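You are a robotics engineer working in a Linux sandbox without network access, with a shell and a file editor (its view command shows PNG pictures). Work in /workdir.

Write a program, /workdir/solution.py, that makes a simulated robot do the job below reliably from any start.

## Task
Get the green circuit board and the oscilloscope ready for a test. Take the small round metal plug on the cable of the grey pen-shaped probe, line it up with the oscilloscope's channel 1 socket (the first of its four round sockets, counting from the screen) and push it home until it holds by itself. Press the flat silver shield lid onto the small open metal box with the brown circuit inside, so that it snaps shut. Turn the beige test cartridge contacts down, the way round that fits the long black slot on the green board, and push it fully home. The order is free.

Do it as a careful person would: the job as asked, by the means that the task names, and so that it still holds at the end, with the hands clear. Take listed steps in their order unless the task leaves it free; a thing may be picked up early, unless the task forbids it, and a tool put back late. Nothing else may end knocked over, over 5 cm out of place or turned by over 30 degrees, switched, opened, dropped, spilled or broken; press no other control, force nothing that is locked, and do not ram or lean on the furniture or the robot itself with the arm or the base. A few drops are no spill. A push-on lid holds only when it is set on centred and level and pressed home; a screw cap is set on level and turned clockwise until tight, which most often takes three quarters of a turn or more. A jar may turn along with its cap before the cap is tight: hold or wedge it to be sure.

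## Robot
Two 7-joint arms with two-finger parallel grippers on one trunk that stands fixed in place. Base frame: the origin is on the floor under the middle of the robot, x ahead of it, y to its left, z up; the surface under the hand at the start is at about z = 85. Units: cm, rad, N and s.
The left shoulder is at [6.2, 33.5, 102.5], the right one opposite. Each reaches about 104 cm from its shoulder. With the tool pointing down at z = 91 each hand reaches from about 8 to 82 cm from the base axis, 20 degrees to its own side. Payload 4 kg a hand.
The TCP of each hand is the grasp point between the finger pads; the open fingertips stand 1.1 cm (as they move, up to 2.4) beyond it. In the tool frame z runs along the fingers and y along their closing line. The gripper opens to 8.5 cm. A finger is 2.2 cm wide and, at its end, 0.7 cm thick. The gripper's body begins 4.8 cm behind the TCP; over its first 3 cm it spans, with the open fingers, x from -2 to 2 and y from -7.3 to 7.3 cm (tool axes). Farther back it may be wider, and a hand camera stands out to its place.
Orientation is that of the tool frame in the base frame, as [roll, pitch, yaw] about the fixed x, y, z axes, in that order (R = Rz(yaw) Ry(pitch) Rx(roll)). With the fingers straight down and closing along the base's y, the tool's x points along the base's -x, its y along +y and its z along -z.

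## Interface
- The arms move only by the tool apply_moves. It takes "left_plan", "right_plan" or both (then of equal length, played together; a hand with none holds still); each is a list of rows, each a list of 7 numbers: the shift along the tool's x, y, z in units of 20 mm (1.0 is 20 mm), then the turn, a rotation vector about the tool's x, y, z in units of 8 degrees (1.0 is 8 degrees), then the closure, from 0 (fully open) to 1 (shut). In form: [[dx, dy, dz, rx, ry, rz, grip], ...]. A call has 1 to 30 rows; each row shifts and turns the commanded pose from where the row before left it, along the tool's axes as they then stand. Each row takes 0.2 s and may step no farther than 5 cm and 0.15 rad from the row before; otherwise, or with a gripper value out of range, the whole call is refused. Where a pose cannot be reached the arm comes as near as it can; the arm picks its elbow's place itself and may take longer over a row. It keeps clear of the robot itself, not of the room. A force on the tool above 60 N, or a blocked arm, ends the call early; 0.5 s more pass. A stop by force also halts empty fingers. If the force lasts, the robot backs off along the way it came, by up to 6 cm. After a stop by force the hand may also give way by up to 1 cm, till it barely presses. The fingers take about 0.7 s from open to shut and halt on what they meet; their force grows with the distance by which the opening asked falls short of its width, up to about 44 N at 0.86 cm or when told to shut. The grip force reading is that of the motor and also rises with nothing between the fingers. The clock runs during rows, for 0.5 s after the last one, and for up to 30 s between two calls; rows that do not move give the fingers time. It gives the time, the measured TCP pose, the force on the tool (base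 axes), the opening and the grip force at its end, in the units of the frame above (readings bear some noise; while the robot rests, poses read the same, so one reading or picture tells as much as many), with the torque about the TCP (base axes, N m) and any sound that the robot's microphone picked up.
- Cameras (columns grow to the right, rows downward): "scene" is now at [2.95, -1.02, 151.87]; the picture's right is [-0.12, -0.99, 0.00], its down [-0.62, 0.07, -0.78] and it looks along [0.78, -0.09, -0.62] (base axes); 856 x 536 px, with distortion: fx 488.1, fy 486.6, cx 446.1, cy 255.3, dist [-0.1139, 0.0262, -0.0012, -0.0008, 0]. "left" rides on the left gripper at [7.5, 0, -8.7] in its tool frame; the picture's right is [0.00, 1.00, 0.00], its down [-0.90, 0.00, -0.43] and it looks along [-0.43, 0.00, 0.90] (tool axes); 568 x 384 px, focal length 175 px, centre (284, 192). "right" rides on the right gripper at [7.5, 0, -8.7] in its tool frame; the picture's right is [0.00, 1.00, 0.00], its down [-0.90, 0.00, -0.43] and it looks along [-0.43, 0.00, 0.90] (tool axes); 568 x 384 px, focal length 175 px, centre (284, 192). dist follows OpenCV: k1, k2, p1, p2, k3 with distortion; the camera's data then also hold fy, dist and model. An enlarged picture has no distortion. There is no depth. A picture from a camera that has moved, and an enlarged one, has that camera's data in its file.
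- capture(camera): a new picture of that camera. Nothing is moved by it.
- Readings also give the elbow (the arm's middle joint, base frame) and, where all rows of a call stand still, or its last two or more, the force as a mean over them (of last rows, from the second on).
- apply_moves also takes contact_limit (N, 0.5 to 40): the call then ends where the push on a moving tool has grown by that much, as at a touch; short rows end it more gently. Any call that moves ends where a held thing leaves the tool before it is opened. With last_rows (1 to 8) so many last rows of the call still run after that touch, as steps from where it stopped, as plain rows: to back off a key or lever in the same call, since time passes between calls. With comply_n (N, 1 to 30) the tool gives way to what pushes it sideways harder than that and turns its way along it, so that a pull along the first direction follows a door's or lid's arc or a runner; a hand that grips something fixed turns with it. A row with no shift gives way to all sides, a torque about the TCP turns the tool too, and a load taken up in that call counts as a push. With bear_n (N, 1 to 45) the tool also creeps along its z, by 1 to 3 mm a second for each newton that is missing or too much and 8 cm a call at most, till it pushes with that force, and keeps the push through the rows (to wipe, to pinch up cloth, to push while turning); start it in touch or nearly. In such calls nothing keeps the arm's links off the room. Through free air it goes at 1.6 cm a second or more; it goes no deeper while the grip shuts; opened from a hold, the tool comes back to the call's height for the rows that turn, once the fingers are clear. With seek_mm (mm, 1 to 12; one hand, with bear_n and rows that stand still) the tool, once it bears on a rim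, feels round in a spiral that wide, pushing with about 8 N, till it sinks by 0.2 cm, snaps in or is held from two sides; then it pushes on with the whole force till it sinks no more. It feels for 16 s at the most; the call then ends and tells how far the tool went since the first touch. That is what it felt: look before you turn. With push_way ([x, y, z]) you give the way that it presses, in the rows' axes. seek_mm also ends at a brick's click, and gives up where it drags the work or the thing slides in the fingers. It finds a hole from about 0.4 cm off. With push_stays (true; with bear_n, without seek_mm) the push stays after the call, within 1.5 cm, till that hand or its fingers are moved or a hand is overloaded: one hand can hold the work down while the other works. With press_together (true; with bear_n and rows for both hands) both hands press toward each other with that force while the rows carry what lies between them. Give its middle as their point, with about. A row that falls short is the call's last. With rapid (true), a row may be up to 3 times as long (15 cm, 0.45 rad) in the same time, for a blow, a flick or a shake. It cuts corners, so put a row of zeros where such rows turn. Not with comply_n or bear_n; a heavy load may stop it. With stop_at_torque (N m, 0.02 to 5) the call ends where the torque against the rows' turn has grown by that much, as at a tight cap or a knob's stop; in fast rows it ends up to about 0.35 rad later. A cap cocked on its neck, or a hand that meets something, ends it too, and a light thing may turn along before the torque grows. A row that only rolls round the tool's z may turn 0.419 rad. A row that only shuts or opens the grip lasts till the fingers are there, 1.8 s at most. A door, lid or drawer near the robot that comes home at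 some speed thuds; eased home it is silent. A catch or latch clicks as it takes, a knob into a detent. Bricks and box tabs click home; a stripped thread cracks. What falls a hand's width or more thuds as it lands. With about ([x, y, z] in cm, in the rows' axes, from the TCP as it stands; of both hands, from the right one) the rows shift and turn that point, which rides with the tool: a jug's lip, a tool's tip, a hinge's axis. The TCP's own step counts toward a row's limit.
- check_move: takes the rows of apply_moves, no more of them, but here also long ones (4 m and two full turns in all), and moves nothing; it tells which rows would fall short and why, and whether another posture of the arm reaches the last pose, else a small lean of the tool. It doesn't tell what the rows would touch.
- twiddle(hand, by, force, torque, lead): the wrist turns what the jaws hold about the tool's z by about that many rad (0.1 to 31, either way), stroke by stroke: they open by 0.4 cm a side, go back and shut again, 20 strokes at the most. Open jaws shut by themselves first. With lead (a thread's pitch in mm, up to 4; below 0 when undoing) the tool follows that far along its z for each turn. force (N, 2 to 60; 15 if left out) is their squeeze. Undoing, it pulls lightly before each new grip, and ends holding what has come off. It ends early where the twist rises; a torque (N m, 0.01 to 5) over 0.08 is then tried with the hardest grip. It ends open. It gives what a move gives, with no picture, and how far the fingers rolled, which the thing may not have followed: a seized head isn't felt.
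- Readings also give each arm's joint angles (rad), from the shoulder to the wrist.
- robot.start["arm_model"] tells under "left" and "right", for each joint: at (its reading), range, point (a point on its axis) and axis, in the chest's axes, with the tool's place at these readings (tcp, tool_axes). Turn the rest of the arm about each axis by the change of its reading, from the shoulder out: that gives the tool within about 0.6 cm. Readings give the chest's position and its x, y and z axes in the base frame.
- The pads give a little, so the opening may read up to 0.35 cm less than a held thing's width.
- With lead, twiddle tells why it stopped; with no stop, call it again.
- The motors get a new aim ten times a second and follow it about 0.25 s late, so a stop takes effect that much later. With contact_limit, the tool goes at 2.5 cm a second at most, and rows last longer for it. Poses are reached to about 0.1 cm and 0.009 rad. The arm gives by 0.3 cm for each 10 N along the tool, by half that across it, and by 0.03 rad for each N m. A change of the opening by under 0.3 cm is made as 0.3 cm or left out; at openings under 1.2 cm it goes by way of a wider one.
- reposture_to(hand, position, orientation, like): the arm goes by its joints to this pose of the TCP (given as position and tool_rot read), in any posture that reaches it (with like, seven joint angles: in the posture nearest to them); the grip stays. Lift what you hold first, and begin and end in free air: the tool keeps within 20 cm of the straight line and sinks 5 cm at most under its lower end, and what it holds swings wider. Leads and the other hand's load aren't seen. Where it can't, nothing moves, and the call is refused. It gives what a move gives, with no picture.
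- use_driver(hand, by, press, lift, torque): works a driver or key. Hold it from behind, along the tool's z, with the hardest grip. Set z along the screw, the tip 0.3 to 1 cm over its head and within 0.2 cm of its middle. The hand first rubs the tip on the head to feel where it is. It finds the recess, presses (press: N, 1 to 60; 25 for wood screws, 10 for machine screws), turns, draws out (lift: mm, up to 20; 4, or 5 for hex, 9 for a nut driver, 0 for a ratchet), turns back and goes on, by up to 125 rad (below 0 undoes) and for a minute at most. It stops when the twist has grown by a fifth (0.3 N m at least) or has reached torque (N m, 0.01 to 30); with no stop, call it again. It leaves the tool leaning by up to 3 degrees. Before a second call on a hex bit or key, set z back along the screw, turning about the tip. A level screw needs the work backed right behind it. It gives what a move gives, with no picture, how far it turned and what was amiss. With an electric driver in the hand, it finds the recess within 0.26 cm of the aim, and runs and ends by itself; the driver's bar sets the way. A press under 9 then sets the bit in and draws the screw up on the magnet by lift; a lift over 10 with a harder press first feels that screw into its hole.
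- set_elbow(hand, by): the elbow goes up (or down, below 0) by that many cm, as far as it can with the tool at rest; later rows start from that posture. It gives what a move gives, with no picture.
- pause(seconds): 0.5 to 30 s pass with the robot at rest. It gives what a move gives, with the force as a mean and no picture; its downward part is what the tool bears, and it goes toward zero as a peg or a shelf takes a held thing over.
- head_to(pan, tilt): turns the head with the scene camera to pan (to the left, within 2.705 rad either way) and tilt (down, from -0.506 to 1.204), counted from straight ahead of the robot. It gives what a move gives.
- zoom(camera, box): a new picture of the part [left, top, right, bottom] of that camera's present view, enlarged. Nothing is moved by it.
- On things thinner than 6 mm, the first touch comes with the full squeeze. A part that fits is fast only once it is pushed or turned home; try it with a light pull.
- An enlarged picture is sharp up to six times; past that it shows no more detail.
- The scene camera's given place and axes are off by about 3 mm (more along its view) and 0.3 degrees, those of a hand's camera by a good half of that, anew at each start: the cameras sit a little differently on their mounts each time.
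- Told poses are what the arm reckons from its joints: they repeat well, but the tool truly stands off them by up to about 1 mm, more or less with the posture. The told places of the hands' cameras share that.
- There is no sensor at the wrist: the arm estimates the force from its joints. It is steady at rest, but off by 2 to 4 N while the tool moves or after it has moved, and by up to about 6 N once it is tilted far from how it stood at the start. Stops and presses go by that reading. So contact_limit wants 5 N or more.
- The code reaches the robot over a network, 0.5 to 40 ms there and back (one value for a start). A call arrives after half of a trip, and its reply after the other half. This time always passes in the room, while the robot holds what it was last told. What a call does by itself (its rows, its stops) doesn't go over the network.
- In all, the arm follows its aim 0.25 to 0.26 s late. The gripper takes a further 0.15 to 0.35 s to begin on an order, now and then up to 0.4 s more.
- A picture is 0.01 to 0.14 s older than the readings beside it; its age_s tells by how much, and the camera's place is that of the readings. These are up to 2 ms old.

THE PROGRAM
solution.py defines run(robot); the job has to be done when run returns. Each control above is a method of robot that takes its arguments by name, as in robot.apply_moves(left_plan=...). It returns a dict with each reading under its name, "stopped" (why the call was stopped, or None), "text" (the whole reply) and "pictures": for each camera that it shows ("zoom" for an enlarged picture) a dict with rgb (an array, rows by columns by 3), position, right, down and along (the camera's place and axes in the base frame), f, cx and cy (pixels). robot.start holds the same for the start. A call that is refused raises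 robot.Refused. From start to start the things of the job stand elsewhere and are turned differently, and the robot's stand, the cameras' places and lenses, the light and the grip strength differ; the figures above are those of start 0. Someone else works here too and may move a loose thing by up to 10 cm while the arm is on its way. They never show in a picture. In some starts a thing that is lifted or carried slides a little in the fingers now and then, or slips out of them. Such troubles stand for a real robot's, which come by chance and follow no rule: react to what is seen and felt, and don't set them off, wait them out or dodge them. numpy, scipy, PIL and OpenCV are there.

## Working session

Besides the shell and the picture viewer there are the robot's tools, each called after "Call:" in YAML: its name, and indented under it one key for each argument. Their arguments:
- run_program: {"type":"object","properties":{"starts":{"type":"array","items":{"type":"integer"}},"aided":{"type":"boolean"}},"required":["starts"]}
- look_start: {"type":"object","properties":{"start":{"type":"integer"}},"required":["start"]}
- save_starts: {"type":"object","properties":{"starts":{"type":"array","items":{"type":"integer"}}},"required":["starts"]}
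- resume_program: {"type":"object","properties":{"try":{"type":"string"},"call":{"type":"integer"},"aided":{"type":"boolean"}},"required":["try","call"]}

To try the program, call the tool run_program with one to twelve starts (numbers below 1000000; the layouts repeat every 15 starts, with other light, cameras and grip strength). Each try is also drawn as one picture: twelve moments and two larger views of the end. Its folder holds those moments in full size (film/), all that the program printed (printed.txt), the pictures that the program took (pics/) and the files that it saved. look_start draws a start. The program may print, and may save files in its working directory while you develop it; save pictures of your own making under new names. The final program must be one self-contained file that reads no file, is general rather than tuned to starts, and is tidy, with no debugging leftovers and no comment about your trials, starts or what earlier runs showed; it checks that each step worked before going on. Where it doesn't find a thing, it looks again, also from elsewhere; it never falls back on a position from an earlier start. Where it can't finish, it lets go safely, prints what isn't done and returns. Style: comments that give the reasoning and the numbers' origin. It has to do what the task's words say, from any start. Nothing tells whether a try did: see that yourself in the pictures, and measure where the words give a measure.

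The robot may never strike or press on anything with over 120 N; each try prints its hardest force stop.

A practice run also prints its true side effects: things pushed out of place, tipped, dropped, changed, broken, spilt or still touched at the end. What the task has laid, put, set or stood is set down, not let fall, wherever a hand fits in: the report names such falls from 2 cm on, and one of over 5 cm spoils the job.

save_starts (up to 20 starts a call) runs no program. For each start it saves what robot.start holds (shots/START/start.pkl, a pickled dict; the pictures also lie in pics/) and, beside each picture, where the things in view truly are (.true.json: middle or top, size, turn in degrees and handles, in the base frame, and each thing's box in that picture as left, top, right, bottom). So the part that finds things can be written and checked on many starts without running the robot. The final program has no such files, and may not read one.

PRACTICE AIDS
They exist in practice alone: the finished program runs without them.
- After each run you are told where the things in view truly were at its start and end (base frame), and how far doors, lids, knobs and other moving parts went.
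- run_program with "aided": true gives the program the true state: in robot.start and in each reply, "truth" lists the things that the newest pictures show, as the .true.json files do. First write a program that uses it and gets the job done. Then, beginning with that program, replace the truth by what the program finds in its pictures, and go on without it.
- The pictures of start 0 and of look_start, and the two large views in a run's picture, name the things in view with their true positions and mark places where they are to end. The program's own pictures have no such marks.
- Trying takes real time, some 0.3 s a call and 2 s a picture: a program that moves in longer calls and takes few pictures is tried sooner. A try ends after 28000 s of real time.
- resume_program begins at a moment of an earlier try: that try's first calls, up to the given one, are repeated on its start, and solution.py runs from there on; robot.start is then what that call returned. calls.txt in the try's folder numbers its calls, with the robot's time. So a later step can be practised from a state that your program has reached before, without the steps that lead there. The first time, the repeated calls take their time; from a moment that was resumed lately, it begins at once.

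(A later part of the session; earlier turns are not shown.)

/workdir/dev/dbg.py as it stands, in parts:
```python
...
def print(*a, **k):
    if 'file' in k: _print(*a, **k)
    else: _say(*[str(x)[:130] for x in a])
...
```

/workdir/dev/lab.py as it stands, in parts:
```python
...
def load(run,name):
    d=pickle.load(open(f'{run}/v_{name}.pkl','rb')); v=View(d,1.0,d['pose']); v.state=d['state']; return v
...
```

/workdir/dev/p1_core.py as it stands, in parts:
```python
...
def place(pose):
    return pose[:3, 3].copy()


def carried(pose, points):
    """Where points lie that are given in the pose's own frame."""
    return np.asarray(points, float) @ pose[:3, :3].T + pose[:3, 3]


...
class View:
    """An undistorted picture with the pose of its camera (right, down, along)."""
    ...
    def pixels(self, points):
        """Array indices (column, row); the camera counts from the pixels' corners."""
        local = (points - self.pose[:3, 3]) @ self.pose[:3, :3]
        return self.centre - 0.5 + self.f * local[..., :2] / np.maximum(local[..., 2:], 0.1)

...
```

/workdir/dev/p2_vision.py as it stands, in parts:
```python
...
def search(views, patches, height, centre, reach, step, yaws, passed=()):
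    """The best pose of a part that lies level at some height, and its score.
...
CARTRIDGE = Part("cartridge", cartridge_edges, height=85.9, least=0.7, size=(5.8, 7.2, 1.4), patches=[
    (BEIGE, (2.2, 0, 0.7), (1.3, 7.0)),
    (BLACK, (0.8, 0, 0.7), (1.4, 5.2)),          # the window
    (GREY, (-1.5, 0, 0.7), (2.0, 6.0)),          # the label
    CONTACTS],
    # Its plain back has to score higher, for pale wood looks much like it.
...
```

Call:
run_program:
  starts: [131,139,1089,1099,1076,1050,1085,1001,1002,1003,1007,1008]

```text
start 131: the program ran to its end; ended at 293 s after 200 calls; force stops 0; side effects: none; picture: runs/044_start131/film.png
truly, at the start (base frame, cm): probe plug middle [71.3, -49.0, 85.7], turned -90.0 degrees; oscilloscope middle [96.6, 12.8, 94.3], turned -90.0 degrees; modulator box middle [52.2, 29.8, 86.4], turned 14.0 degrees; circuit board middle [69.8, 8.7, 86.3], turned -89.0 degrees; scrap tin middle [48.5, -9.0, 87.0], turned -90.0 degrees; board power switch middle [59.6, 16.2, 87.3], slid to 0.0 (shut 0.0, open 0.5)
truly, at the end (base frame, cm): probe plug middle [88.8, 10.8, 88.4], turned -89.0 degrees; oscilloscope middle [96.8, 12.8, 94.3], turned -89.0 degrees; modulator box middle [52.2, 29.7, 86.4], turned 14.0 degrees; circuit board middle [69.8, 8.7, 86.3], turned -89.0 degrees; frequency button middle [91.1, 27.0, 98.4], slid to -0.0 (shut 0.0, open 0.2); test cartridge middle [63.3, 7.8, 89.9], turned -89.0 degrees; peak volts button middle [91.1, 27.0, 96.4], slid to -0.0 (shut 0.0, open 0.2); trace up button middle [91.1, 27.0, 94.4], slid to -0.0 (shut 0.0, open 0.2); auto button middle [91.3, 2.7, 99.2], slid to -0.0 (shut 0.0, open 0.2); volts knob middle [90.7, 6.1, 94.0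], turned to 0.0 degrees (shut 0.0, open 270.0); run stop button middle [91.4, -0.7, 99.2], slid to -0.0 (shut 0.0, open 0.2); board power switch middle [59.6, 16.3, 87.3], slid to 0.0 (shut 0.0, open 0.5); timebase knob middle [90.8, 2.3, 94.0], turned to 0.0 degrees (shut 0.0, open 270.0); oscilloscope power button middle [91.1, 25.6, 88.0], slid to -0.0 (shut 0.0, open 0.2); reset button middle [59.8, 1.2, 86.7], slid to -0.0 (shut 0.0, open 0.2); wire middle [74.2, 22.9, 85.4]
truly, parts that move: board power switch slides from 0 (shut) to 5 (open) mm: 0 at the start, 0 to 0 on the way, 0 at the end; channel switch slides from 0 (shut) to 4 (open) mm: 0 at the start, 0 to 0 on the way, 0 at the end; output button slides from 0 (shut) to 2 (open) mm: -0 at the start, -0 to -0 on the way, -0 at the end; oscilloscope power button slides from 0 (shut) to 2 (open) mm: -0 at the start, -0 to -0 on the way, -0 at the end; volts knob turns from 0 (shut) to 270 (open) degrees: 0 at the start, 0 to 0 on the way, 0 at the end; reset button slides from 0 (shut) to 2 (open) mm: -0 at the start, -0 to -0 on the way, -0 at the end; auto button slides from 0 (shut) to 2 (open) mm: -0 at the start, -0 to -0 on the way, -0 at the end; run stop button slides from 0 (shut) to 2 (open) mm: -0 at the start, -0 to -0 on the way, -0 at the end
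exposures {'scene': 1.81, 'left': 1.03, 'right': 1.2} None
292.8 #200 All three steps are done.

start 139: the program ran to its end; ended at 247 s after 165 calls; force stops 0; side effects: none; picture: runs/044_start139/film.png
truly, at the start (base frame, cm): probe plug middle [71.3, -54.0, 85.7], turned -90.0 degrees; oscilloscope middle [96.7, 7.8, 94.3], turned -90.0 degrees; modulator box middle [47.4, 6.1, 86.4], turned 178.0 degrees; circuit board middle [75.7, 7.9, 86.3], turned 6.0 degrees; scrap tin middle [48.5, -14.0, 87.0], turned -90.0 degrees; power connector middle [54.7, 14.6, 86.2], turned -161.0 degrees
truly, at the end (base frame, cm): probe plug middle [88.7, 5.8, 88.3], turned -90.0 degrees; oscilloscope middle [96.8, 7.8, 94.3], turned -90.0 degrees; modulator box middle [47.4, 6.0, 86.4], turned 178.0 degrees; circuit board middle [75.6, 5.2, 86.3], turned 6.0 degrees; frequency button middle [91.1, 22.0, 98.4], slid to -0.0 (shut 0.0, open 0.2); peak volts button middle [91.1, 22.0, 96.4], slid to -0.0 (shut 0.0, open 0.2); test cartridge middle [77.1, -1.4, 89.9], turned 6.0 degrees; trace up button middle [91.1, 22.0, 94.4], slid to -0.0 (shut 0.0, open 0.2); auto button middle [91.3, -2.3, 99.2], slid to -0.0 (shut 0.0, open 0.2); volts knob middle [90.7, 1.1, 94.0], turned to 0.0 degrees (shut 0.0, open 270.0); trace down button middle [91.1, 22.0, 92.4], slid to -0.0 (shut 0.0, open 0.2); board power switch middle [69.0, -5.6, 87.3], slid to 0.0 (shut 0.0, open 0.5); run stop button middle [91.3, -5.7, 99.2], slid to -0.0 (shut 0.0, open 0.2); timebase knob middle [90.7, -2.7, 94.0], turned to 0.0 degrees (shut 0.0, open 270.0); wire middle [61.5, 10.0, 85.5]; wire middle [61.5, 10.6, 85.4]
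truly, parts that move: frequency button slides from 0 (shut) to 2 (open) mm: -0 at the start, -0 to -0 on the way, -0 at the end; board power switch slides from 0 (shut) to 5 (open) mm: 0 at the start, 0 to 0 on the way, 0 at the end; channel switch slides from 0 (shut) to 4 (open) mm: -0 at the start, -0 to -0 on the way, 0 at the end; peak volts button slides from 0 (shut) to 2 (open) mm: -0 at the start, -0 to -0 on the way, -0 at the end; trace up button slides from 0 (shut) to 2 (open) mm: -0 at the start, -0 to -0 on the way, -0 at the end; output button slides from 0 (shut) to 2 (open) mm: -0 at the start, -0 to -0 on the way, -0 at the end; oscilloscope power button slides from 0 (shut) to 2 (open) mm: -0 at the start, -0 to -0 on the way, -0 at the end; voltage dial turns from 0 (shut) to 270 (open) degrees: 0 at the start, 0 to 0 on the way, 0 at the end
exposures {'scene': 1.14, 'left': 1.04, 'right': 1.13} None
246.5 #165 All three steps are done.

start 1089: the program ran to its end; ended at 219 s after 155 calls; force stops 0; side effects: none; picture: runs/044_start1089/film.png
truly, at the start (base frame, cm): probe plug middle [71.3, -54.0, 85.7], turned -90.0 degrees; oscilloscope middle [96.7, 7.8, 94.3], turned -90.0 degrees; modulator box middle [65.1, 37.3, 86.4], turned -142.0 degrees; circuit board middle [66.7, 5.6, 86.3], turned -90.0 degrees; scrap tin middle [48.5, -14.0, 87.0], turned -90.0 degrees; board power switch middle [56.6, 13.3, 87.3], slid to 0.0 (shut 0.0, open 0.5)
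truly, at the end (base frame, cm): probe plug middle [88.7, 5.9, 88.3], turned -91.0 degrees; oscilloscope middle [96.9, 7.9, 94.3], turned -89.0 degrees; modulator box middle [65.1, 37.3, 86.4], turned -142.0 degrees; circuit board middle [66.7, 5.6, 86.3], turned -90.0 degrees; frequency button middle [91.1, 22.0, 98.4], slid to -0.0 (shut 0.0, open 0.2); peak volts button middle [91.1, 22.0, 96.4], slid to -0.0 (shut 0.0, open 0.2); trace up button middle [91.1, 22.0, 94.4], slid to -0.0 (shut 0.0, open 0.2); test cartridge middle [60.2, 4.8, 89.9], turned -90.0 degrees; auto button middle [91.4, -2.3, 99.2], slid to -0.0 (shut 0.0, open 0.2); trace down button middle [91.1, 22.0, 92.4], slid to -0.0 (shut 0.0, open 0.2); volts knob middle [90.8, 1.1, 94.0], turned to 0.0 degrees (shut 0.0, open 270.0); run stop button middle [91.5, -5.7, 99.2], slid to -0.0 (shut 0.0, open 0.2); timebase knob middle [90.9, -2.7, 94.0], turned to 0.0 degrees (shut 0.0, open 270.0); oscilloscope power button middle [91.1, 20.6, 88.0], slid to -0.0 (shut 0.0, open 0.2); wire middle [72.0, 19.5, 85.4]; wire middle [71.4, 19.7, 85.4]
truly, parts that move: board power switch slides from 0 (shut) to 5 (open) mm: 0 at the start, 0 to 0 on the way, -0 at the end; channel switch slides from 0 (shut) to 4 (open) mm: 0 at the start, 0 to 0 on the way, 0 at the end; output button slides from 0 (shut) to 2 (open) mm: -0 at the start, -0 to -0 on the way, -0 at the end; voltage dial turns from 0 (shut) to 270 (open) degrees: 0 at the start, 0 to 0 on the way, 0 at the end; extractor switch turns from 0 (shut) to 24 (open) degrees: -0 at the start, -0 to -0 on the way, -0 at the end; timebase knob turns from 0 (shut) to 270 (open) degrees: 0 at the start, 0 to 0 on the way, 0 at the end; reset button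 slides from 0 (shut) to 2 (open) mm: -0 at the start, -0 to -0 on the way, -0 at the end; volts knob turns from 0 (shut) to 270 (open) degrees: 0 at the start, 0 to 0 on the way, 0 at the end
exposures {'scene': 0.77, 'left': 0.91, 'right': 0.89} None
219.1 #155 All three steps are done.

start 1099: the program ran to its end; ended at 1324 s after 1086 calls; force stops 0; side effects: none; picture: runs/044_start1099/film.png
truly, at the start (base frame, cm): probe plug middle [71.3, -54.0, 85.7], turned -90.0 degrees; oscilloscope middle [96.7, 7.8, 94.3], turned -90.0 degrees; modulator box middle [47.4, 6.1, 86.4], turned 178.0 degrees; circuit board middle [75.7, 7.9, 86.3], turned 6.0 degrees; scrap tin middle [48.5, -14.0, 87.0], turned -90.0 degrees; power connector middle [54.7, 14.6, 86.2], turned -161.0 degrees
truly, at the end (base frame, cm): probe plug middle [88.8, 5.8, 88.3], turned -89.0 degrees; oscilloscope middle [96.8, 7.8, 94.3], turned -89.0 degrees; modulator box middle [47.4, 6.1, 86.4], turned 178.0 degrees; circuit board middle [75.7, 7.9, 86.3], turned 6.0 degrees; frequency button middle [91.1, 22.0, 98.4], slid to -0.0 (shut 0.0, open 0.2); peak volts button middle [91.1, 22.0, 96.4], slid to -0.0 (shut 0.0, open 0.2); trace up button middle [91.1, 22.0, 94.4], slid to -0.0 (shut 0.0, open 0.2); auto button middle [91.3, -2.3, 99.2], slid to -0.0 (shut 0.0, open 0.2); trace down button middle [91.1, 22.0, 92.4], slid to -0.0 (shut 0.0, open 0.2); volts knob middle [90.7, 1.1, 94.0], turned to 0.0 degrees (shut 0.0, open 270.0); run stop button middle [91.3, -5.7, 99.2], slid to -0.0 (shut 0.0, open 0.2); timebase knob middle [90.7, -2.7, 94.0], turned to 0.0 degrees (shut 0.0, open 270.0); wire middle [61.1, 11.0, 85.4]; wire middle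 [61.3, 11.7, 85.4]; oscilloscope power button middle [91.1, 20.6, 88.0], slid to -0.0 (shut 0.0, open 0.2); wire middle [60.9, 11.2, 85.4]
truly, parts that move: channel switch slides from 0 (shut) to 4 (open) mm: -0 at the start, -0 to -0 on the way, 0 at the end; output button slides from 0 (shut) to 2 (open) mm: -0 at the start, -0 to -0 on the way, -0 at the end; oscilloscope power button slides from 0 (shut) to 2 (open) mm: -0 at the start, -0 to -0 on the way, -0 at the end; voltage dial turns from 0 (shut) to 270 (open) degrees: 0 at the start, 0 to 0 on the way, 0 at the end; power supply switch turns from 0 (shut) to 24 (open) degrees: -0 at the start, -0 to -0 on the way, -0 at the end; auto button slides from 0 (shut) to 2 (open) mm: -0 at the start, -0 to -0 on the way, -0 at the end; volts knob turns from 0 (shut) to 270 (open) degrees: 0 at the start, 0 to 0 on the way, 0 at the end; frequency button slides from 0 (shut) to 2 (open) mm: -0 at the start, -0 to -0 on the way, -0 at the end
exposures {'scene': 0.87, 'left': 0.67, 'right': 0.87} None
162.7 #127 Trouble: the cartridge is nowhere to be seen.
256.1 #206 Trouble: the cartridge is nowhere to be seen.
352.4 #285 Trouble: the cartridge is nowhere to be seen.
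446.7 #364 Trouble: the cartridge is nowhere to be seen.
552.2 #455 Trouble: the cartridge is nowhere to be seen.
646.3 #534 Trouble: the cartridge is nowhere to be seen.
737.6 #613 Trouble: the cartridge is nowhere to be seen.
835.2 #692 Trouble: the cartridge is nowhere to be seen.
944.0 #783 Trouble: the cartridge is nowhere to be seen.
1036.6 #862 Trouble: the cartridge is nowhere to be seen.
1130.9 #941 Trouble: the cartridge is nowhere to be seen.
1223.3 #1020 Trouble: the cartridge is nowhere to be seen.
1324.2 #1086 Not done: seating the cartridge.

start 1076: the program ran to its end; ended at 239 s after 158 calls; force stops 0; side effects: none; picture: runs/044_start1076/film.png
truly, at the start (base frame, cm): probe plug middle [71.3, -49.0, 85.7], turned -90.0 degrees; oscilloscope middle [96.7, 12.8, 94.3], turned -90.0 degrees; modulator box middle [52.2, 29.8, 86.4], turned 14.0 degrees; circuit board middle [69.8, 8.7, 86.3], turned -89.0 degrees; scrap tin middle [48.5, -9.0, 87.0], turned -90.0 degrees
truly, at the end (base frame, cm): probe plug middle [88.8, 10.9, 88.4], turned -91.0 degrees; oscilloscope middle [96.8, 12.8, 94.3], turned -89.0 degrees; modulator box middle [52.3, 29.8, 86.4], turned 14.0 degrees; circuit board middle [69.8, 8.7, 86.3], turned -89.0 degrees; frequency button middle [91.1, 27.0, 98.4], slid to -0.0 (shut 0.0, open 0.2); test cartridge middle [63.3, 7.9, 89.9], turned -89.0 degrees; peak volts button middle [91.1, 27.0, 96.4], slid to -0.0 (shut 0.0, open 0.2); trace up button middle [91.1, 27.0, 94.4], slid to -0.0 (shut 0.0, open 0.2); auto button middle [91.3, 2.7, 99.2], slid to -0.0 (shut 0.0, open 0.2); volts knob middle [90.7, 6.1, 94.0], turned to 0.0 degrees (shut 0.0, open 270.0); board power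 switch middle [59.6, 16.3, 87.3], slid to 0.0 (shut 0.0, open 0.5); run stop button middle [91.3, -0.7, 99.2], slid to -0.0 (shut 0.0, open 0.2); timebase knob middle [90.7, 2.3, 94.0], turned to 0.0 degrees (shut 0.0, open 270.0); wire middle [74.2, 22.9, 85.4]; wire middle [74.9, 22.7, 85.4]; wire middle [74.5, 23.2, 85.4]
truly, parts that move: channel switch slides from 0 (shut) to 4 (open) mm: 0 at the start, 0 to 0 on the way, 0 at the end; board power switch slides from 0 (shut) to 5 (open) mm: 0 at the start, 0 to 0 on the way, 0 at the end; output button slides from 0 (shut) to 2 (open) mm: -0 at the start, -0 to -0 on the way, -0 at the end; voltage dial turns from 0 (shut) to 270 (open) degrees: 0 at the start, 0 to 0 on the way, 0 at the end; extractor switch turns from 0 (shut) to 24 (open) degrees: -0 at the start, -0 to -0 on the way, -0 at the end; power supply switch turns from 0 (shut) to 24 (open) degrees: -0 at the start, -0 to -0 on the way, -0 at the end; timebase knob turns from 0 (shut) to 270 (open) degrees: 0 at the start, 0 to 0 on the way, 0 at the end; trigger level knob turns from 0 (shut) to 270 (open) degrees: 135 at the start, 135 to 135 on the way, 135 at the end
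exposures {'scene': 0.84, 'left': 1.03, 'right': 0.71} None
238.9 #158 All three steps are done.

start 1050: the program ran to its end; ended at 219 s after 154 calls; force stops 0; side effects: none; picture: runs/044_start1050/film.png
truly, at the start (base frame, cm): probe plug middle [71.3, -54.0, 85.7], turned -90.0 degrees; oscilloscope middle [96.7, 7.8, 94.3], turned -90.0 degrees; modulator box middle [64.5, 37.0, 86.4], turned -173.0 degrees; circuit board middle [57.8, 4.2, 86.3], turned -84.0 degrees; scrap tin middle [48.5, -14.0, 87.0], turned -90.0 degrees
truly, at the end (base frame, cm): probe plug middle [88.8, 5.8, 88.3], turned -90.0 degrees; oscilloscope middle [96.9, 7.8, 94.3], turned -89.0 degrees; modulator box middle [64.5, 37.0, 86.4], turned -173.0 degrees; circuit board middle [57.8, 4.2, 86.3], turned -84.0 degrees; frequency button middle [91.1, 22.0, 98.4], slid to -0.0 (shut 0.0, open 0.2); peak volts button middle [91.1, 22.0, 96.4], slid to -0.0 (shut 0.0, open 0.2); trace up button middle [91.1, 22.0, 94.4], slid to -0.0 (shut 0.0, open 0.2); auto button middle [91.4, -2.3, 99.2], slid to -0.0 (shut 0.0, open 0.2); trace down button middle [91.1, 22.0, 92.4], slid to -0.0 (shut 0.0, open 0.2); volts knob middle [90.8, 1.1, 94.0], turned to 0.0 degrees (shut 0.0, open 270.0); run stop button middle [91.5, -5.7, 99.2], slid to -0.0 (shut 0.0, open 0.2); timebase knob middle [90.9, -2.7, 94.0], turned to 0.0 degrees (shut 0.0, open 270.0); oscilloscope power button middle [91.2, 20.6, 88.0], slid to -0.0 (shut 0.0, open 0.2); trigger level knob middle [90.9, -6.2, 94.0], turned to 135.0 degrees (shut 0.0, open 270.0); spent carbon filter middle [95.3, 34.2, 102.4], turned -90.0 degrees; test cartridge middle [51.4, 2.8, 89.9],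 turned -85.0 degrees
truly, parts that move: channel switch slides from 0 (shut) to 4 (open) mm: -0 at the start, -0 to -0 on the way, 0 at the end; output button slides from 0 (shut) to 2 (open) mm: -0 at the start, -0 to -0 on the way, -0 at the end; voltage dial turns from 0 (shut) to 270 (open) degrees: 0 at the start, 0 to 0 on the way, 0 at the end; extractor switch turns from 0 (shut) to 24 (open) degrees: -0 at the start, -0 to -0 on the way, -0 at the end; reset button slides from 0 (shut) to 2 (open) mm: -0 at the start, -0 to -0 on the way, -0 at the end; board power switch slides from 0 (shut) to 5 (open) mm: 0 at the start, 0 to 0 on the way, 0 at the end; temperature dial turns from 0 (shut) to 270 (open) degrees: 0 at the start, 0 to 0 on the way, 0 at the end; volts knob turns from 0 (shut) to 270 (open) degrees: 0 at the start, 0 to 0 on the way, 0 at the end
exposures {'scene': 1.15, 'left': 1.23, 'right': 1.44} None
219.0 #154 All three steps are done.

start 1085: the program ran to its end; ended at 213 s after 155 calls; force stops 0; side effects: none; picture: runs/044_start1085/film.png
truly, at the start (base frame, cm): probe plug middle [71.3, -59.0, 85.7], turned -90.0 degrees; oscilloscope middle [96.7, 2.8, 94.3], turned -90.0 degrees; modulator box middle [64.0, 28.6, 86.4], turned 46.0 degrees; circuit board middle [66.7, 0.6, 86.3], turned -90.0 degrees; scrap tin middle [48.5, -19.0, 87.0], turned -90.0 degrees; reset button middle [56.5, -6.7, 86.7], slid to -0.0 (shut 0.0, open 0.2); board power switch middle [56.6, 8.3, 87.3], slid to 0.0 (shut 0.0, open 0.5); pulled capacitor middle [56.0, 14.9, 85.5], turned -56.0 degrees
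truly, at the end (base frame, cm): probe plug middle [88.8, 0.8, 88.3], turned -90.0 degrees; oscilloscope middle [96.8, 2.8, 94.3], turned -89.0 degrees; modulator box middle [64.0, 28.6, 86.4], turned 46.0 degrees; circuit board middle [66.8, 0.6, 86.3], turned -90.0 degrees; frequency button middle [91.1, 17.0, 98.4], slid to -0.0 (shut 0.0, open 0.2); peak volts button middle [91.1, 17.0, 96.4], slid to -0.0 (shut 0.0, open 0.2); trace up button middle [91.1, 17.0, 94.4], slid to -0.0 (shut 0.0, open 0.2); auto button middle [91.4, -7.3, 99.2], slid to -0.0 (shut 0.0, open 0.2); test cartridge middle [60.2, -0.2, 89.9], turned -90.0 degrees; volts knob middle [90.8, -3.9, 94.0], turned to 0.0 degrees (shut 0.0, open 270.0); trace down button middle [91.1, 17.0, 92.4], slid to -0.0 (shut 0.0, open 0.2); run stop button middle [91.5, -10.7, 99.2], slid to -0.0 (shut 0.0, open 0.2); timebase knob middle [90.8, -7.7, 94.0], turned to 0.0 degrees (shut 0.0, open 270.0); oscilloscope power button middle [91.1, 15.6, 88.0], slid to -0.0 (shut 0.0, open 0.2); wire middle [72.0, 14.6, 85.4]; trigger level knob middle [90.9, -11.2, 94.0], turned to 135.0 degrees (shut 0.0, open 270.0)
truly, parts that move: reset button slides from 0 (shut) to 2 (open) mm: -0 at the start, -0 to -0 on the way, -0 at the end; board power switch slides from 0 (shut) to 5 (open) mm: 0 at the start, 0 to 0 on the way, 0 at the end; channel switch slides from 0 (shut) to 4 (open) mm: 0 at the start, 0 to 0 on the way, 0 at the end; output button slides from 0 (shut) to 2 (open) mm: -0 at the start, -0 to -0 on the way, -0 at the end; oscilloscope power button slides from 0 (shut) to 2 (open) mm: -0 at the start, -0 to -0 on the way, -0 at the end; voltage dial turns from 0 (shut) to 270 (open) degrees: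 0 at the start, 0 to 0 on the way, 0 at the end; extractor switch turns from 0 (shut) to 24 (open) degrees: -0 at the start, -0 to -0 on the way, -0 at the end; volts knob turns from 0 (shut) to 270 (open) degrees: 0 at the start, 0 to 0 on the way, 0 at the end
exposures {'scene': 1.03, 'left': 1.46, 'right': 0.99} None
213.4 #155 All three steps are done.

start 1001: the program ran to its end; ended at 276 s after 202 calls; force stops 0; side effects: none; picture: runs/044_start1001/film.png
truly, at the start (base frame, cm): probe plug middle [71.3, -49.0, 85.7], turned -90.0 degrees; oscilloscope middle [96.7, 12.8, 94.3], turned -90.0 degrees; modulator box middle [52.2, 29.8, 86.4], turned 14.0 degrees; circuit board middle [69.8, 8.7, 86.3], turned -89.0 degrees; scrap tin middle [48.5, -9.0, 87.0], turned -90.0 degrees
truly, at the end (base frame, cm): probe plug middle [88.8, 10.9, 88.3], turned -91.0 degrees; oscilloscope middle [96.8, 12.9, 94.3], turned -89.0 degrees; modulator box middle [52.3, 29.8, 86.4], turned 14.0 degrees; circuit board middle [69.8, 8.7, 86.3], turned -89.0 degrees; frequency button middle [91.1, 27.0, 98.4], slid to -0.0 (shut 0.0, open 0.2); test cartridge middle [63.3, 7.8, 89.9], turned -89.0 degrees; peak volts button middle [91.1, 27.0, 96.4], slid to -0.0 (shut 0.0, open 0.2); trace up button middle [91.1, 27.0, 94.4], slid to -0.0 (shut 0.0, open 0.2); auto button middle [91.4, 2.7, 99.2], slid to -0.0 (shut 0.0, open 0.2); volts knob middle [90.8, 6.1, 94.0], turned to 0.0 degrees (shut 0.0, open 270.0); trace down button middle [91.1, 27.0, 92.4], slid to -0.0 (shut 0.0, open 0.2); run stop button middle [91.4, -0.7, 99.2], slid to -0.0 (shut 0.0, open 0.2); board power switch middle [59.6, 16.3, 87.3], slid to 0.0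 (shut 0.0, open 0.5); timebase knob middle [90.8, 2.3, 94.0], turned to 0.0 degrees (shut 0.0, open 270.0); wire middle [74.2, 22.9, 85.4]; wire middle [74.9, 22.7, 85.4]
truly, parts that move: board power switch slides from 0 (shut) to 5 (open) mm: 0 at the start, 0 to 0 on the way, 0 at the end; channel switch slides from 0 (shut) to 4 (open) mm: 0 at the start, 0 to 0 on the way, 0 at the end; output button slides from 0 (shut) to 2 (open) mm: -0 at the start, -0 to -0 on the way, -0 at the end; oscilloscope power button slides from 0 (shut) to 2 (open) mm: -0 at the start, -0 to -0 on the way, -0 at the end; voltage dial turns from 0 (shut) to 270 (open) degrees: 0 at the start, 0 to 0 on the way, 0 at the end; extractor switch turns from 0 (shut) to 24 (open) degrees: -0 at the start, -0 to -0 on the way, -0 at the end; reset button slides from 0 (shut) to 2 (open) mm: -0 at the start, -0 to -0 on the way, -0 at the end; auto button slides from 0 (shut) to 2 (open) mm: -0 at the start, -0 to -0 on the way, -0 at the end
exposures {'scene': 0.98, 'left': 1.95, 'right': 1.79} {'scene': 1, 'left': 1.8, 'right': 1.8}
 53.5 #39 Trouble: stopped in row 5 (left hand): the held thing left the tool; the commanded pose is now the measured one.
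234.6 #167 Trouble: the plug did not snap home.
276.4 #202 All three steps are done.

start 1002: the program ran to its end; ended at 255 s after 177 calls; force stops 0; side effects: none; picture: runs/044_start1002/film.png
truly, at the start (base frame, cm): probe plug middle [71.3, -54.0, 85.7], turned -90.0 degrees; oscilloscope middle [96.7, 7.8, 94.3], turned -90.0 degrees; modulator box middle [56.5, 33.9, 86.4], turned -31.0 degrees; circuit board middle [66.7, 5.6, 86.3], turned -90.0 degrees; scrap tin middle [48.5, -14.0, 87.0], turned -90.0 degrees; reset button middle [56.5, -1.7, 86.7], slid to -0.0 (shut 0.0, open 0.2); board power switch middle [56.6, 13.3, 87.3], slid to 0.0 (shut 0.0, open 0.5)
truly, at the end (base frame, cm): probe plug middle [88.9, 5.8, 88.3], turned -90.0 degrees; oscilloscope middle [97.0, 7.9, 94.3], turned -89.0 degrees; modulator box middle [56.6, 33.9, 86.4], turned -31.0 degrees; circuit board middle [66.7, 5.6, 86.3], turned -90.0 degrees; frequency button middle [91.1, 21.9, 98.4], slid to -0.0 (shut 0.0, open 0.2); peak volts button middle [91.1, 21.9, 96.4], slid to -0.0 (shut 0.0, open 0.2); test cartridge middle [60.2, 4.8, 89.9], turned -90.0 degrees; trace up button middle [91.1, 21.9, 94.4], slid to -0.0 (shut 0.0, open 0.2); auto button middle [91.7, -2.3, 99.2], slid to -0.0 (shut 0.0, open 0.2); trace down button middle [91.1, 21.9, 92.4], slid to -0.0 (shut 0.0, open 0.2); volts knob middle [91.0, 1.0, 94.0], turned to 0.0 degrees (shut 0.0, open 270.0); run stop button middle [91.7, -5.7, 99.2], slid to -0.0 (shut 0.0, open 0.2); timebase knob middle [91.1, -2.8, 94.0], turned to 0.0 degrees (shut 0.0, open 270.0); oscilloscope power button middle [91.2, 20.6, 88.0], slid to -0.0 (shut 0.0, open 0.2); wire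 middle [72.0, 19.5, 85.4]; wire middle [71.4, 19.7, 85.4]
truly, parts that move: reset button slides from 0 (shut) to 2 (open) mm: -0 at the start, -0 to -0 on the way, -0 at the end; board power switch slides from 0 (shut) to 5 (open) mm: 0 at the start, 0 to 0 on the way, 0 at the end; channel switch slides from 0 (shut) to 4 (open) mm: 0 at the start, 0 to 0 on the way, 0 at the end; output button slides from 0 (shut) to 2 (open) mm: -0 at the start, -0 to -0 on the way, -0 at the end; voltage dial turns from 0 (shut) to 270 (open) degrees: 0 at the start, 0 to 0 on the way, 0 at the end; extractor switch turns from 0 (shut) to 24 (open) degrees: -0 at the start, -0 to -0 on the way, -0 at the end; auto button slides from 0 (shut) to 2 (open) mm: -0 at the start, -0 to -0 on the way, -0 at the end; volts knob turns from 0 (shut) to 270 (open) degrees: 0 at the start, 0 to 0 on the way, 0 at the end
exposures {'scene': 1.19, 'left': 2.05, 'right': 1.91} {'scene': 1, 'left': 1.8, 'right': 1.8}
 53.9 #37 Trouble: stopped in row 12 (left hand): the held thing left the tool; the commanded pose is now the measured one.
254.5 #177 All three steps are done.

start 1003: the program ran to its end; ended at 230 s after 158 calls; force stops 0; side effects: none; picture: runs/044_start1003/film.png
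truly, at the start (base frame, cm): probe plug middle [71.3, -54.0, 85.7], turned -90.0 degrees; oscilloscope middle [96.7, 7.8, 94.3], turned -90.0 degrees; modulator box middle [59.2, 32.5, 86.4], turned -175.0 degrees; circuit board middle [71.4, 6.0, 86.3], turned 2.0 degrees; scrap tin middle [48.5, -14.0, 87.0], turned -90.0 degrees; power connector middle [51.0, 14.4, 86.2], turned -166.0 degrees; wire middle [56.2, 10.2, 85.4]; wire middle [56.9, 10.5, 85.4]; wire middle [57.3, 10.9, 85.4]; wire middle [57.2, 10.3, 85.4]
truly, at the end (base frame, cm): probe plug middle [88.9, 5.8, 88.3], turned -90.0 degrees; oscilloscope middle [96.9, 7.9, 94.3], turned -89.0 degrees; modulator box middle [59.3, 32.5, 86.4], turned -175.0 degrees; circuit board middle [71.5, 6.0, 86.3], turned 2.0 degrees; frequency button middle [91.1, 22.0, 98.4], slid to -0.0 (shut 0.0, open 0.2); test cartridge middle [72.5, -0.5, 89.9], turned 1.0 degrees; peak volts button middle [91.1, 22.0, 96.4], slid to -0.0 (shut 0.0, open 0.2); trace up button middle [91.1, 22.0, 94.4], slid to -0.0 (shut 0.0, open 0.2); auto button middle [91.5, -2.3, 99.2], slid to -0.0 (shut 0.0, open 0.2); volts knob middle [90.9, 1.1, 94.0], turned to 0.0 degrees (shut 0.0, open 270.0); trace down button middle [91.1, 22.0, 92.4], slid to -0.0 (shut 0.0, open 0.2); run stop button middle [91.6, -5.7, 99.2], slid to -0.0 (shut 0.0, open 0.2); timebase knob middle [91.0, -2.7, 94.0], turned to 0.0 degrees (shut 0.0, open 270.0); oscilloscope power button middle [91.2, 20.6, 88.0], slid to -0.0 (shut 0.0, open 0.2); wire middle [57.2, 10.3, 85.4]; wire middle [57.4, 10.9, 85.4]
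truly, parts that move: channel switch slides from 0 (shut) to 4 (open) mm: 0 at the start, 0 to 0 on the way, 0 at the end; output button slides from 0 (shut) to 2 (open) mm: -0 at the start, -0 to -0 on the way, -0 at the end; extractor switch turns from 0 (shut) to 24 (open) degrees: -0 at the start, -0 to -0 on the way, -0 at the end; voltage dial turns from 0 (shut) to 270 (open) degrees: 0 at the start, 0 to 0 on the way, 0 at the end; timebase knob turns from 0 (shut) to 270 (open) degrees: 0 at the start, 0 to 0 on the way, 0 at the end; volts knob turns from 0 (shut) to 270 (open) degrees: 0 at the start, 0 to 0 on the way, 0 at the end; auto button slides from 0 (shut) to 2 (open) mm: -0 at the start, -0 to -0 on the way, -0 at the end; trigger level knob turns from 0 (shut) to 270 (open) degrees: 135 at the start, 135 to 135 on the way, 135 at the end
exposures {'scene': 0.54, 'left': 0.57, 'right': 0.45} {'scene': 0.55, 'left': 0.5, 'right': 0.5}
230.1 #158 All three steps are done.

start 1007: the program ran to its end; ended at 812 s after 638 calls; force stops 0; side effects: none; picture: runs/044_start1007/film.png
truly, at the start (base frame, cm): probe plug middle [71.3, -59.0, 85.7], turned -90.0 degrees; oscilloscope middle [96.7, 2.8, 94.3], turned -90.0 degrees; modulator box middle [63.5, 29.4, 86.4], turned -178.0 degrees; circuit board middle [66.7, 0.6, 86.3], turned -90.0 degrees; scrap tin middle [48.5, -19.0, 87.0], turned -90.0 degrees; reset button middle [56.5, -6.7, 86.7], slid to -0.0 (shut 0.0, open 0.2); board power switch middle [56.6, 8.3, 87.3], slid to 0.0 (shut 0.0, open 0.5); pulled capacitor middle [56.0, 14.9, 85.5], turned -56.0 degrees
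truly, at the end (base frame, cm): probe plug middle [88.9, 0.9, 88.3], turned -90.0 degrees; oscilloscope middle [96.9, 2.9, 94.3], turned -89.0 degrees; modulator box middle [63.5, 29.4, 86.4], turned -178.0 degrees; circuit board middle [66.7, 0.6, 86.3], turned -90.0 degrees; frequency button middle [91.1, 17.0, 98.4], slid to -0.0 (shut 0.0, open 0.2); peak volts button middle [91.1, 17.0, 96.4], slid to -0.0 (shut 0.0, open 0.2); trace up button middle [91.1, 17.0, 94.4], slid to -0.0 (shut 0.0, open 0.2); auto button middle [91.4, -7.3, 99.2], slid to -0.0 (shut 0.0, open 0.2); test cartridge middle [60.2, -0.2, 89.9], turned -90.0 degrees; trace down button middle [91.1, 17.0, 92.4], slid to -0.0 (shut 0.0, open 0.2); volts knob middle [90.8, -3.9, 94.0], turned to 0.0 degrees (shut 0.0, open 270.0); run stop button middle [91.5, -10.7, 99.2], slid to -0.0 (shut 0.0, open 0.2); timebase knob middle [90.9, -7.7, 94.0], turned to 0.0 degrees (shut 0.0, open 270.0); oscilloscope power button middle [91.2, 15.6, 88.0], slid to -0.0 (shut 0.0, open 0.2); wire middle [72.0, 14.5, 85.4]; wire middle [71.4, 14.7, 85.4]
truly, parts that move: reset button slides from 0 (shut) to 2 (open) mm: -0 at the start, -0 to -0 on the way, -0 at the end; board power switch slides from 0 (shut) to 5 (open) mm: 0 at the start, 0 to 0 on the way, 0 at the end; channel switch slides from 0 (shut) to 4 (open) mm: 0 at the start, 0 to 0 on the way, 0 at the end; frequency button slides from 0 (shut) to 2 (open) mm: -0 at the start, -0 to -0 on the way, -0 at the end; oscilloscope power button slides from 0 (shut) to 2 (open) mm: -0 at the start, -0 to -0 on the way, -0 at the end; voltage dial turns from 0 (shut) to 270 (open) degrees: 0 at the start, 0 to 0 on the way, 0 at the end; meter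 dial turns from 0 (shut) to 270 (open) degrees: 0 at the start, 0 to 0 on the way, 0 at the end; power supply switch turns from 0 (shut) to 24 (open) degrees: -0 at the start, -0 to -0 on the way, -0 at the end
exposures {'scene': 1.88, 'left': 0.85, 'right': 0.9} {'scene': 2.1, 'left': 1, 'right': 1}
413.3 #322 Trouble: the plug cannot be made out.
596.8 #472 Trouble: the plug cannot be made out.
812.3 #638 All three steps are done.

start 1008: the program ran to its end; ended at 523 s after 399 calls; force stops 0; side effects: none; picture: runs/044_start1008/film.png
truly, at the start (base frame, cm): probe plug middle [71.3, -54.0, 85.7], turned -90.0 degrees; oscilloscope middle [96.7, 7.8, 94.3], turned -90.0 degrees; modulator box middle [48.9, 9.5, 86.4], turned 100.0 degrees; circuit board middle [66.7, 5.6, 86.3], turned -90.0 degrees; scrap tin middle [48.5, -14.0, 87.0], turned -90.0 degrees
truly, at the end (base frame, cm): probe plug middle [89.0, 5.8, 88.3], turned -90.0 degrees; oscilloscope middle [97.0, 7.9, 94.3], turned -89.0 degrees; modulator box middle [48.9, 9.5, 86.4], turned 100.0 degrees; circuit board middle [66.7, 5.6, 86.3], turned -90.0 degrees; frequency button middle [91.1, 22.0, 98.4], slid to -0.0 (shut 0.0, open 0.2); peak volts button middle [91.1, 22.0, 96.4], slid to -0.0 (shut 0.0, open 0.2); trace up button middle [91.1, 22.0, 94.4], slid to -0.0 (shut 0.0, open 0.2); test cartridge middle [60.2, 4.7, 89.9], turned -90.0 degrees; auto button middle [91.6, -2.3, 99.2], slid to -0.0 (shut 0.0, open 0.2); volts knob middle [91.0, 1.1, 94.0], turned to 0.0 degrees (shut 0.0, open 270.0); trace down button middle [91.1, 22.0, 92.4], slid to -0.0 (shut 0.0, open 0.2); run stop button middle [91.7, -5.7, 99.2], slid to -0.0 (shut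 0.0, open 0.2); timebase knob middle [91.1, -2.7, 94.0], turned to 0.0 degrees (shut 0.0, open 270.0); oscilloscope power button middle [91.1, 20.6, 88.0], slid to -0.0 (shut 0.0, open 0.2); wire middle [72.0, 19.5, 85.4]; wire middle [71.3, 19.7, 85.4]
truly, parts that move: auto button slides from 0 (shut) to 2 (open) mm: -0 at the start, -0 to -0 on the way, -0 at the end; volts knob turns from 0 (shut) to 270 (open) degrees: 0 at the start, 0 to 0 on the way, 0 at the end; board power switch slides from 0 (shut) to 5 (open) mm: 0 at the start, 0 to 0 on the way, 0 at the end; channel switch slides from 0 (shut) to 4 (open) mm: 0 at the start, 0 to 0 on the way, 0 at the end; reset button slides from 0 (shut) to 2 (open) mm: -0 at the start, -0 to -0 on the way, -0 at the end; frequency button slides from 0 (shut) to 2 (open) mm: -0 at the start, -0 to -0 on the way, -0 at the end; peak volts button slides from 0 (shut) to 2 (open) mm: -0 at the start, -0 to -0 on the way, -0 at the end; trace up button slides from 0 (shut) to 2 (open) mm: -0 at the start, -0 to -0 on the way, -0 at the end
exposures {'scene': 1.9, 'left': 1.04, 'right': 0.97} {'scene': 2.1, 'left': 1, 'right': 1}
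 73.4 #58 Trouble: the box is nowhere to be seen.
523.4 #399 All three steps are done.
```

```bash
cd /workdir; grep -n "cartridge" runs/044_start1099/log.txt | head -24 | cut -c1-170; ls runs/044_start1099/v_*cartridge* | head -8
```

```text
24: 72.8 locate cartridge head [86.7 48.3 85.9  0.   1. ] [0.91]
25: 80.5 locate cartridge v11 None [0.52]
26: 80.5 measure cartridge v12 None match [0.44]
27: 94.8 locate cartridge head [86.7 48.3 85.9  0.   1. ] [0.9]
29:102.6 locate cartridge v13 None [0.56]
30:102.6 measure cartridge v14 None match [0.3]
31:117.0 locate cartridge head None [0.46]
32:126.5 locate cartridge head None [0.56]
35:162.7 locate cartridge head None [0.49]
36:162.7 #127 Trouble: the cartridge is nowhere to be seen.
37:164.5 locate cartridge head [86.7 48.3 85.9  0.   1. ] [0.9]
39:172.8 locate cartridge v27 None [0.52]
40:172.8 measure cartridge v28 None match [0.41]
41:188.0 locate cartridge head [86.7 48.3 85.9  0.   1. ] [0.9]
43:195.9 locate cartridge v29 None [0.55]
44:195.9 measure cartridge v30 None match [0.35]
45:210.4 locate cartridge head None [0.56]
46:219.9 locate cartridge head None [0.56]
49:256.1 locate cartridge head None [0.48]
50:256.1 #206 Trouble: the cartridge is nowhere to be seen.
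51:257.9 locate cartridge head [86.7 48.3 85.9  0.   1. ] [0.9]
53:266.2 locate cartridge v43 None [0.57]
54:266.2 measure cartridge v44 None match [0.3]
55:281.3 locate cartridge head [86.7 48.3 85.9  0.   1. ] [0.9]
runs/044_start1099/v_107_wide_cartridge.pkl
runs/044_start1099/v_108_at_cartridge.pkl
runs/044_start1099/v_109_wide_cartridge.pkl
runs/044_start1099/v_110_at_cartridge.pkl
runs/044_start1099/v_11_wide_cartridge.pkl
runs/044_start1099/v_123_wide_cartridge.pkl
runs/044_start1099/v_124_at_cartridge.pkl
runs/044_start1099/v_125_wide_cartridge.pkl
```

View /workdir/runs/044_start1099/film.png

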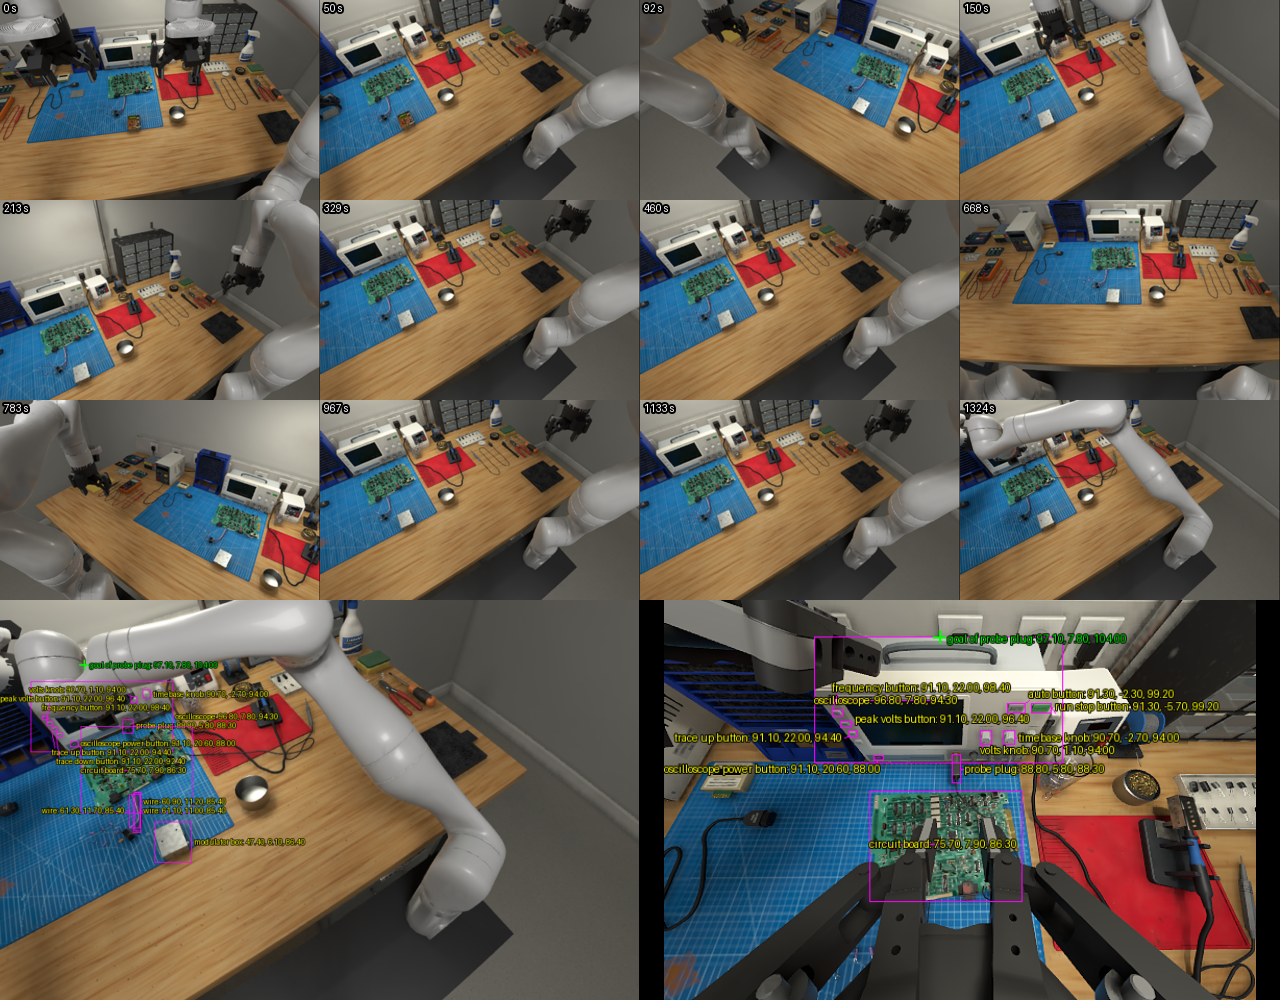

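```bash
cd /workdir && cat > dev/q7.py <<'E'
import sys
exec(open('/workdir/dev/p1_core.py').read()); exec(open('/workdir/dev/p2_vision.py').read())
import pickle,glob
np.set_printoptions(precision=2,suppress=True,linewidth=170)
r='/workdir/runs/044_start1099/'
ims=[]
for n in ('v_11_wide_cartridge','v_12_at_cartridge'):
    d=pickle.load(open(r+n+'.pkl','rb')); ims.append(d['rgb'])
    print(n,np.median(d['rgb'].reshape(-1,3),0),np.percentile(d['rgb'].mean(2),[5,50,95,99]))
big=[np.clip(i*3.0,0,255).astype(np.uint8) for i in ims]
cv2.imwrite('/workdir/view/m.png',np.vstack([np.hstack(ims),np.hstack(big)])[...,::-1])
d=pickle.load(open(r+'v_11_wide_cartridge.pkl','rb')); v=View(d,.67,d['pose'])
p,s=search([v],CARTRIDGE.patches,CARTRIDGE.height,(86.7,48.3),(1.5,1.5),.1,range(-6,7,2)); print(place(p),s)
for t,at,size in CARTRIDGE.patches:
    pts=carried(p,np.array(at)+np.array([[x*size[0],y*size[1],0] for x in np.linspace(-.3,.3,7) for y in np.linspace(-.3,.3,7)])); px=v.pixels(pts).round().astype(int)
    print(at,np.percentile(v.hsv[px[:,1],px[:,0]],[10,50,90],axis=0).T.round(2).tolist(),t(v.hsv)[px[:,1],px[:,0]].mean())
E
python3 dev/q7.py; sed -n 1,24p runs/044_start1099/log.txt | cut -c1-150
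```

```text
v_11_wide_cartridge [32. 54. 70.] [  9.67  51.33  87.67 102.67]
v_12_at_cartridge [22. 61. 71.] [  2.33  58.    98.67 107.33]
[87.8 48.9 85.9] 0.51377
(2.2, 0, 0.7) [[59.28, 63.54, 66.57], [0.22, 0.23, 0.24], [0.45, 0.51, 0.56]] 0.1632653
(0.8, 0, 0.7) [[2.38, 330.43, 356.32], [0.57, 0.79, 0.94], [0.01, 0.02, 0.03]] 1.0
(-1.5, 0, 0.7) [[116.5, 126.31, 135.65], [0.07, 0.08, 0.1], [0.41, 0.55, 0.62]] 0.97959185
(-3.7, 0, 0.1) [[64.97, 74.23, 147.93], [0.4, 0.43, 0.56], [0.26, 0.28, 0.31]] 1.0
  5.8 camera left [-0.17 -0.13  0.14] match 1.00
 14.0 camera right [0.08 0.11 0.04] match 1.00
 25.2 locate box head [46.6   6.2  87.39 -2.    1.  ] [0.83]
 29.0 unfold left [-17.  -9.  25.  96.   2.  82.  12.] [-1. 20.  0. 72. -0. 88.  1.] 3.8 s
 33.0 locate box v3 [47.3   6.3  87.39 -2.    1.  ] [0.88]
 33.0 measure box v4 [47.32  6.33 87.38 -2.64  0.  ] match [0.88]
 34.1 locate lid head [71.6 37.  85.6 90.   1. ] [0.99]
 41.8 locate lid v5 [72.5 37.4 85.6 90.   1. ] [1.]
 41.8 measure lid v6 [72.44 37.41 85.57 89.79  0.  ] match [1.  0.8]
 44.2 measure lid v7 [72.45 37.39 85.58 89.81  0.  ] match [1.]
 49.7   call 35 STOP stopped in row 11 (left hand): the force on the tool changed by as much as was asked; the  []
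 52.9 seize lid call 37 opening 7.35 grip 34.9 F [ 0.4 -0.3 -1.7] tcp z 86.82 in tool [-0.04  0.03  1.24]
 59.3 rim v8 OK [ 0.03  0.06  0.04 -0.    0.    0.04] [0.89]
 59.3 grip left lid v9 [ 0.02  0.01 -0.  ] [-0.14 -0.16  0.06] match 0.83 4 open 7.35
 61.1 lined up lid call 41 [ 0.06 -0.01  0.37  0.27  0.17  0.07] twist -59 strain 0.34 lean 0 q7 44
 62.4    push d 0.11 [ 0.08 -0.02 -0.11  0.27  0.17  0.07] F [0.1 0.5 0.5] left F 
 63.8    push d 0.16 [ 0.1  -0.04 -0.16  0.27  0.05  0.07] F [-0.9  1.6  5.9] left F 
 65.1   call 44   ['heard: snap']
 65.1    push d 0.25 [ 0.05 -0.04 -0.25  0.16  0.05  0.07] F [-2.4  3.  11.7] left F 
 66.2    push d 0.24 [ 0.06 -0.03 -0.24  0.27  0.05  0.07] F [-0.2  1.1  2.9] left F 
 68.7 DONE lid call 48 by sight moved [-0.01  0.03 -0.01 -0.18  0.15 -0.12] match 0.95 at [47.41  6.37 87.62]
 68.7 locate socket head [88.8   5.7  88.25  0.    1.  ] [0.88]
 68.7 locate slot head [76.    1.3  87.17 96.    1.  ] [0.88]
 72.8 locate cartridge head [86.7 48.3 85.9  0.   1. ] [0.91]
```

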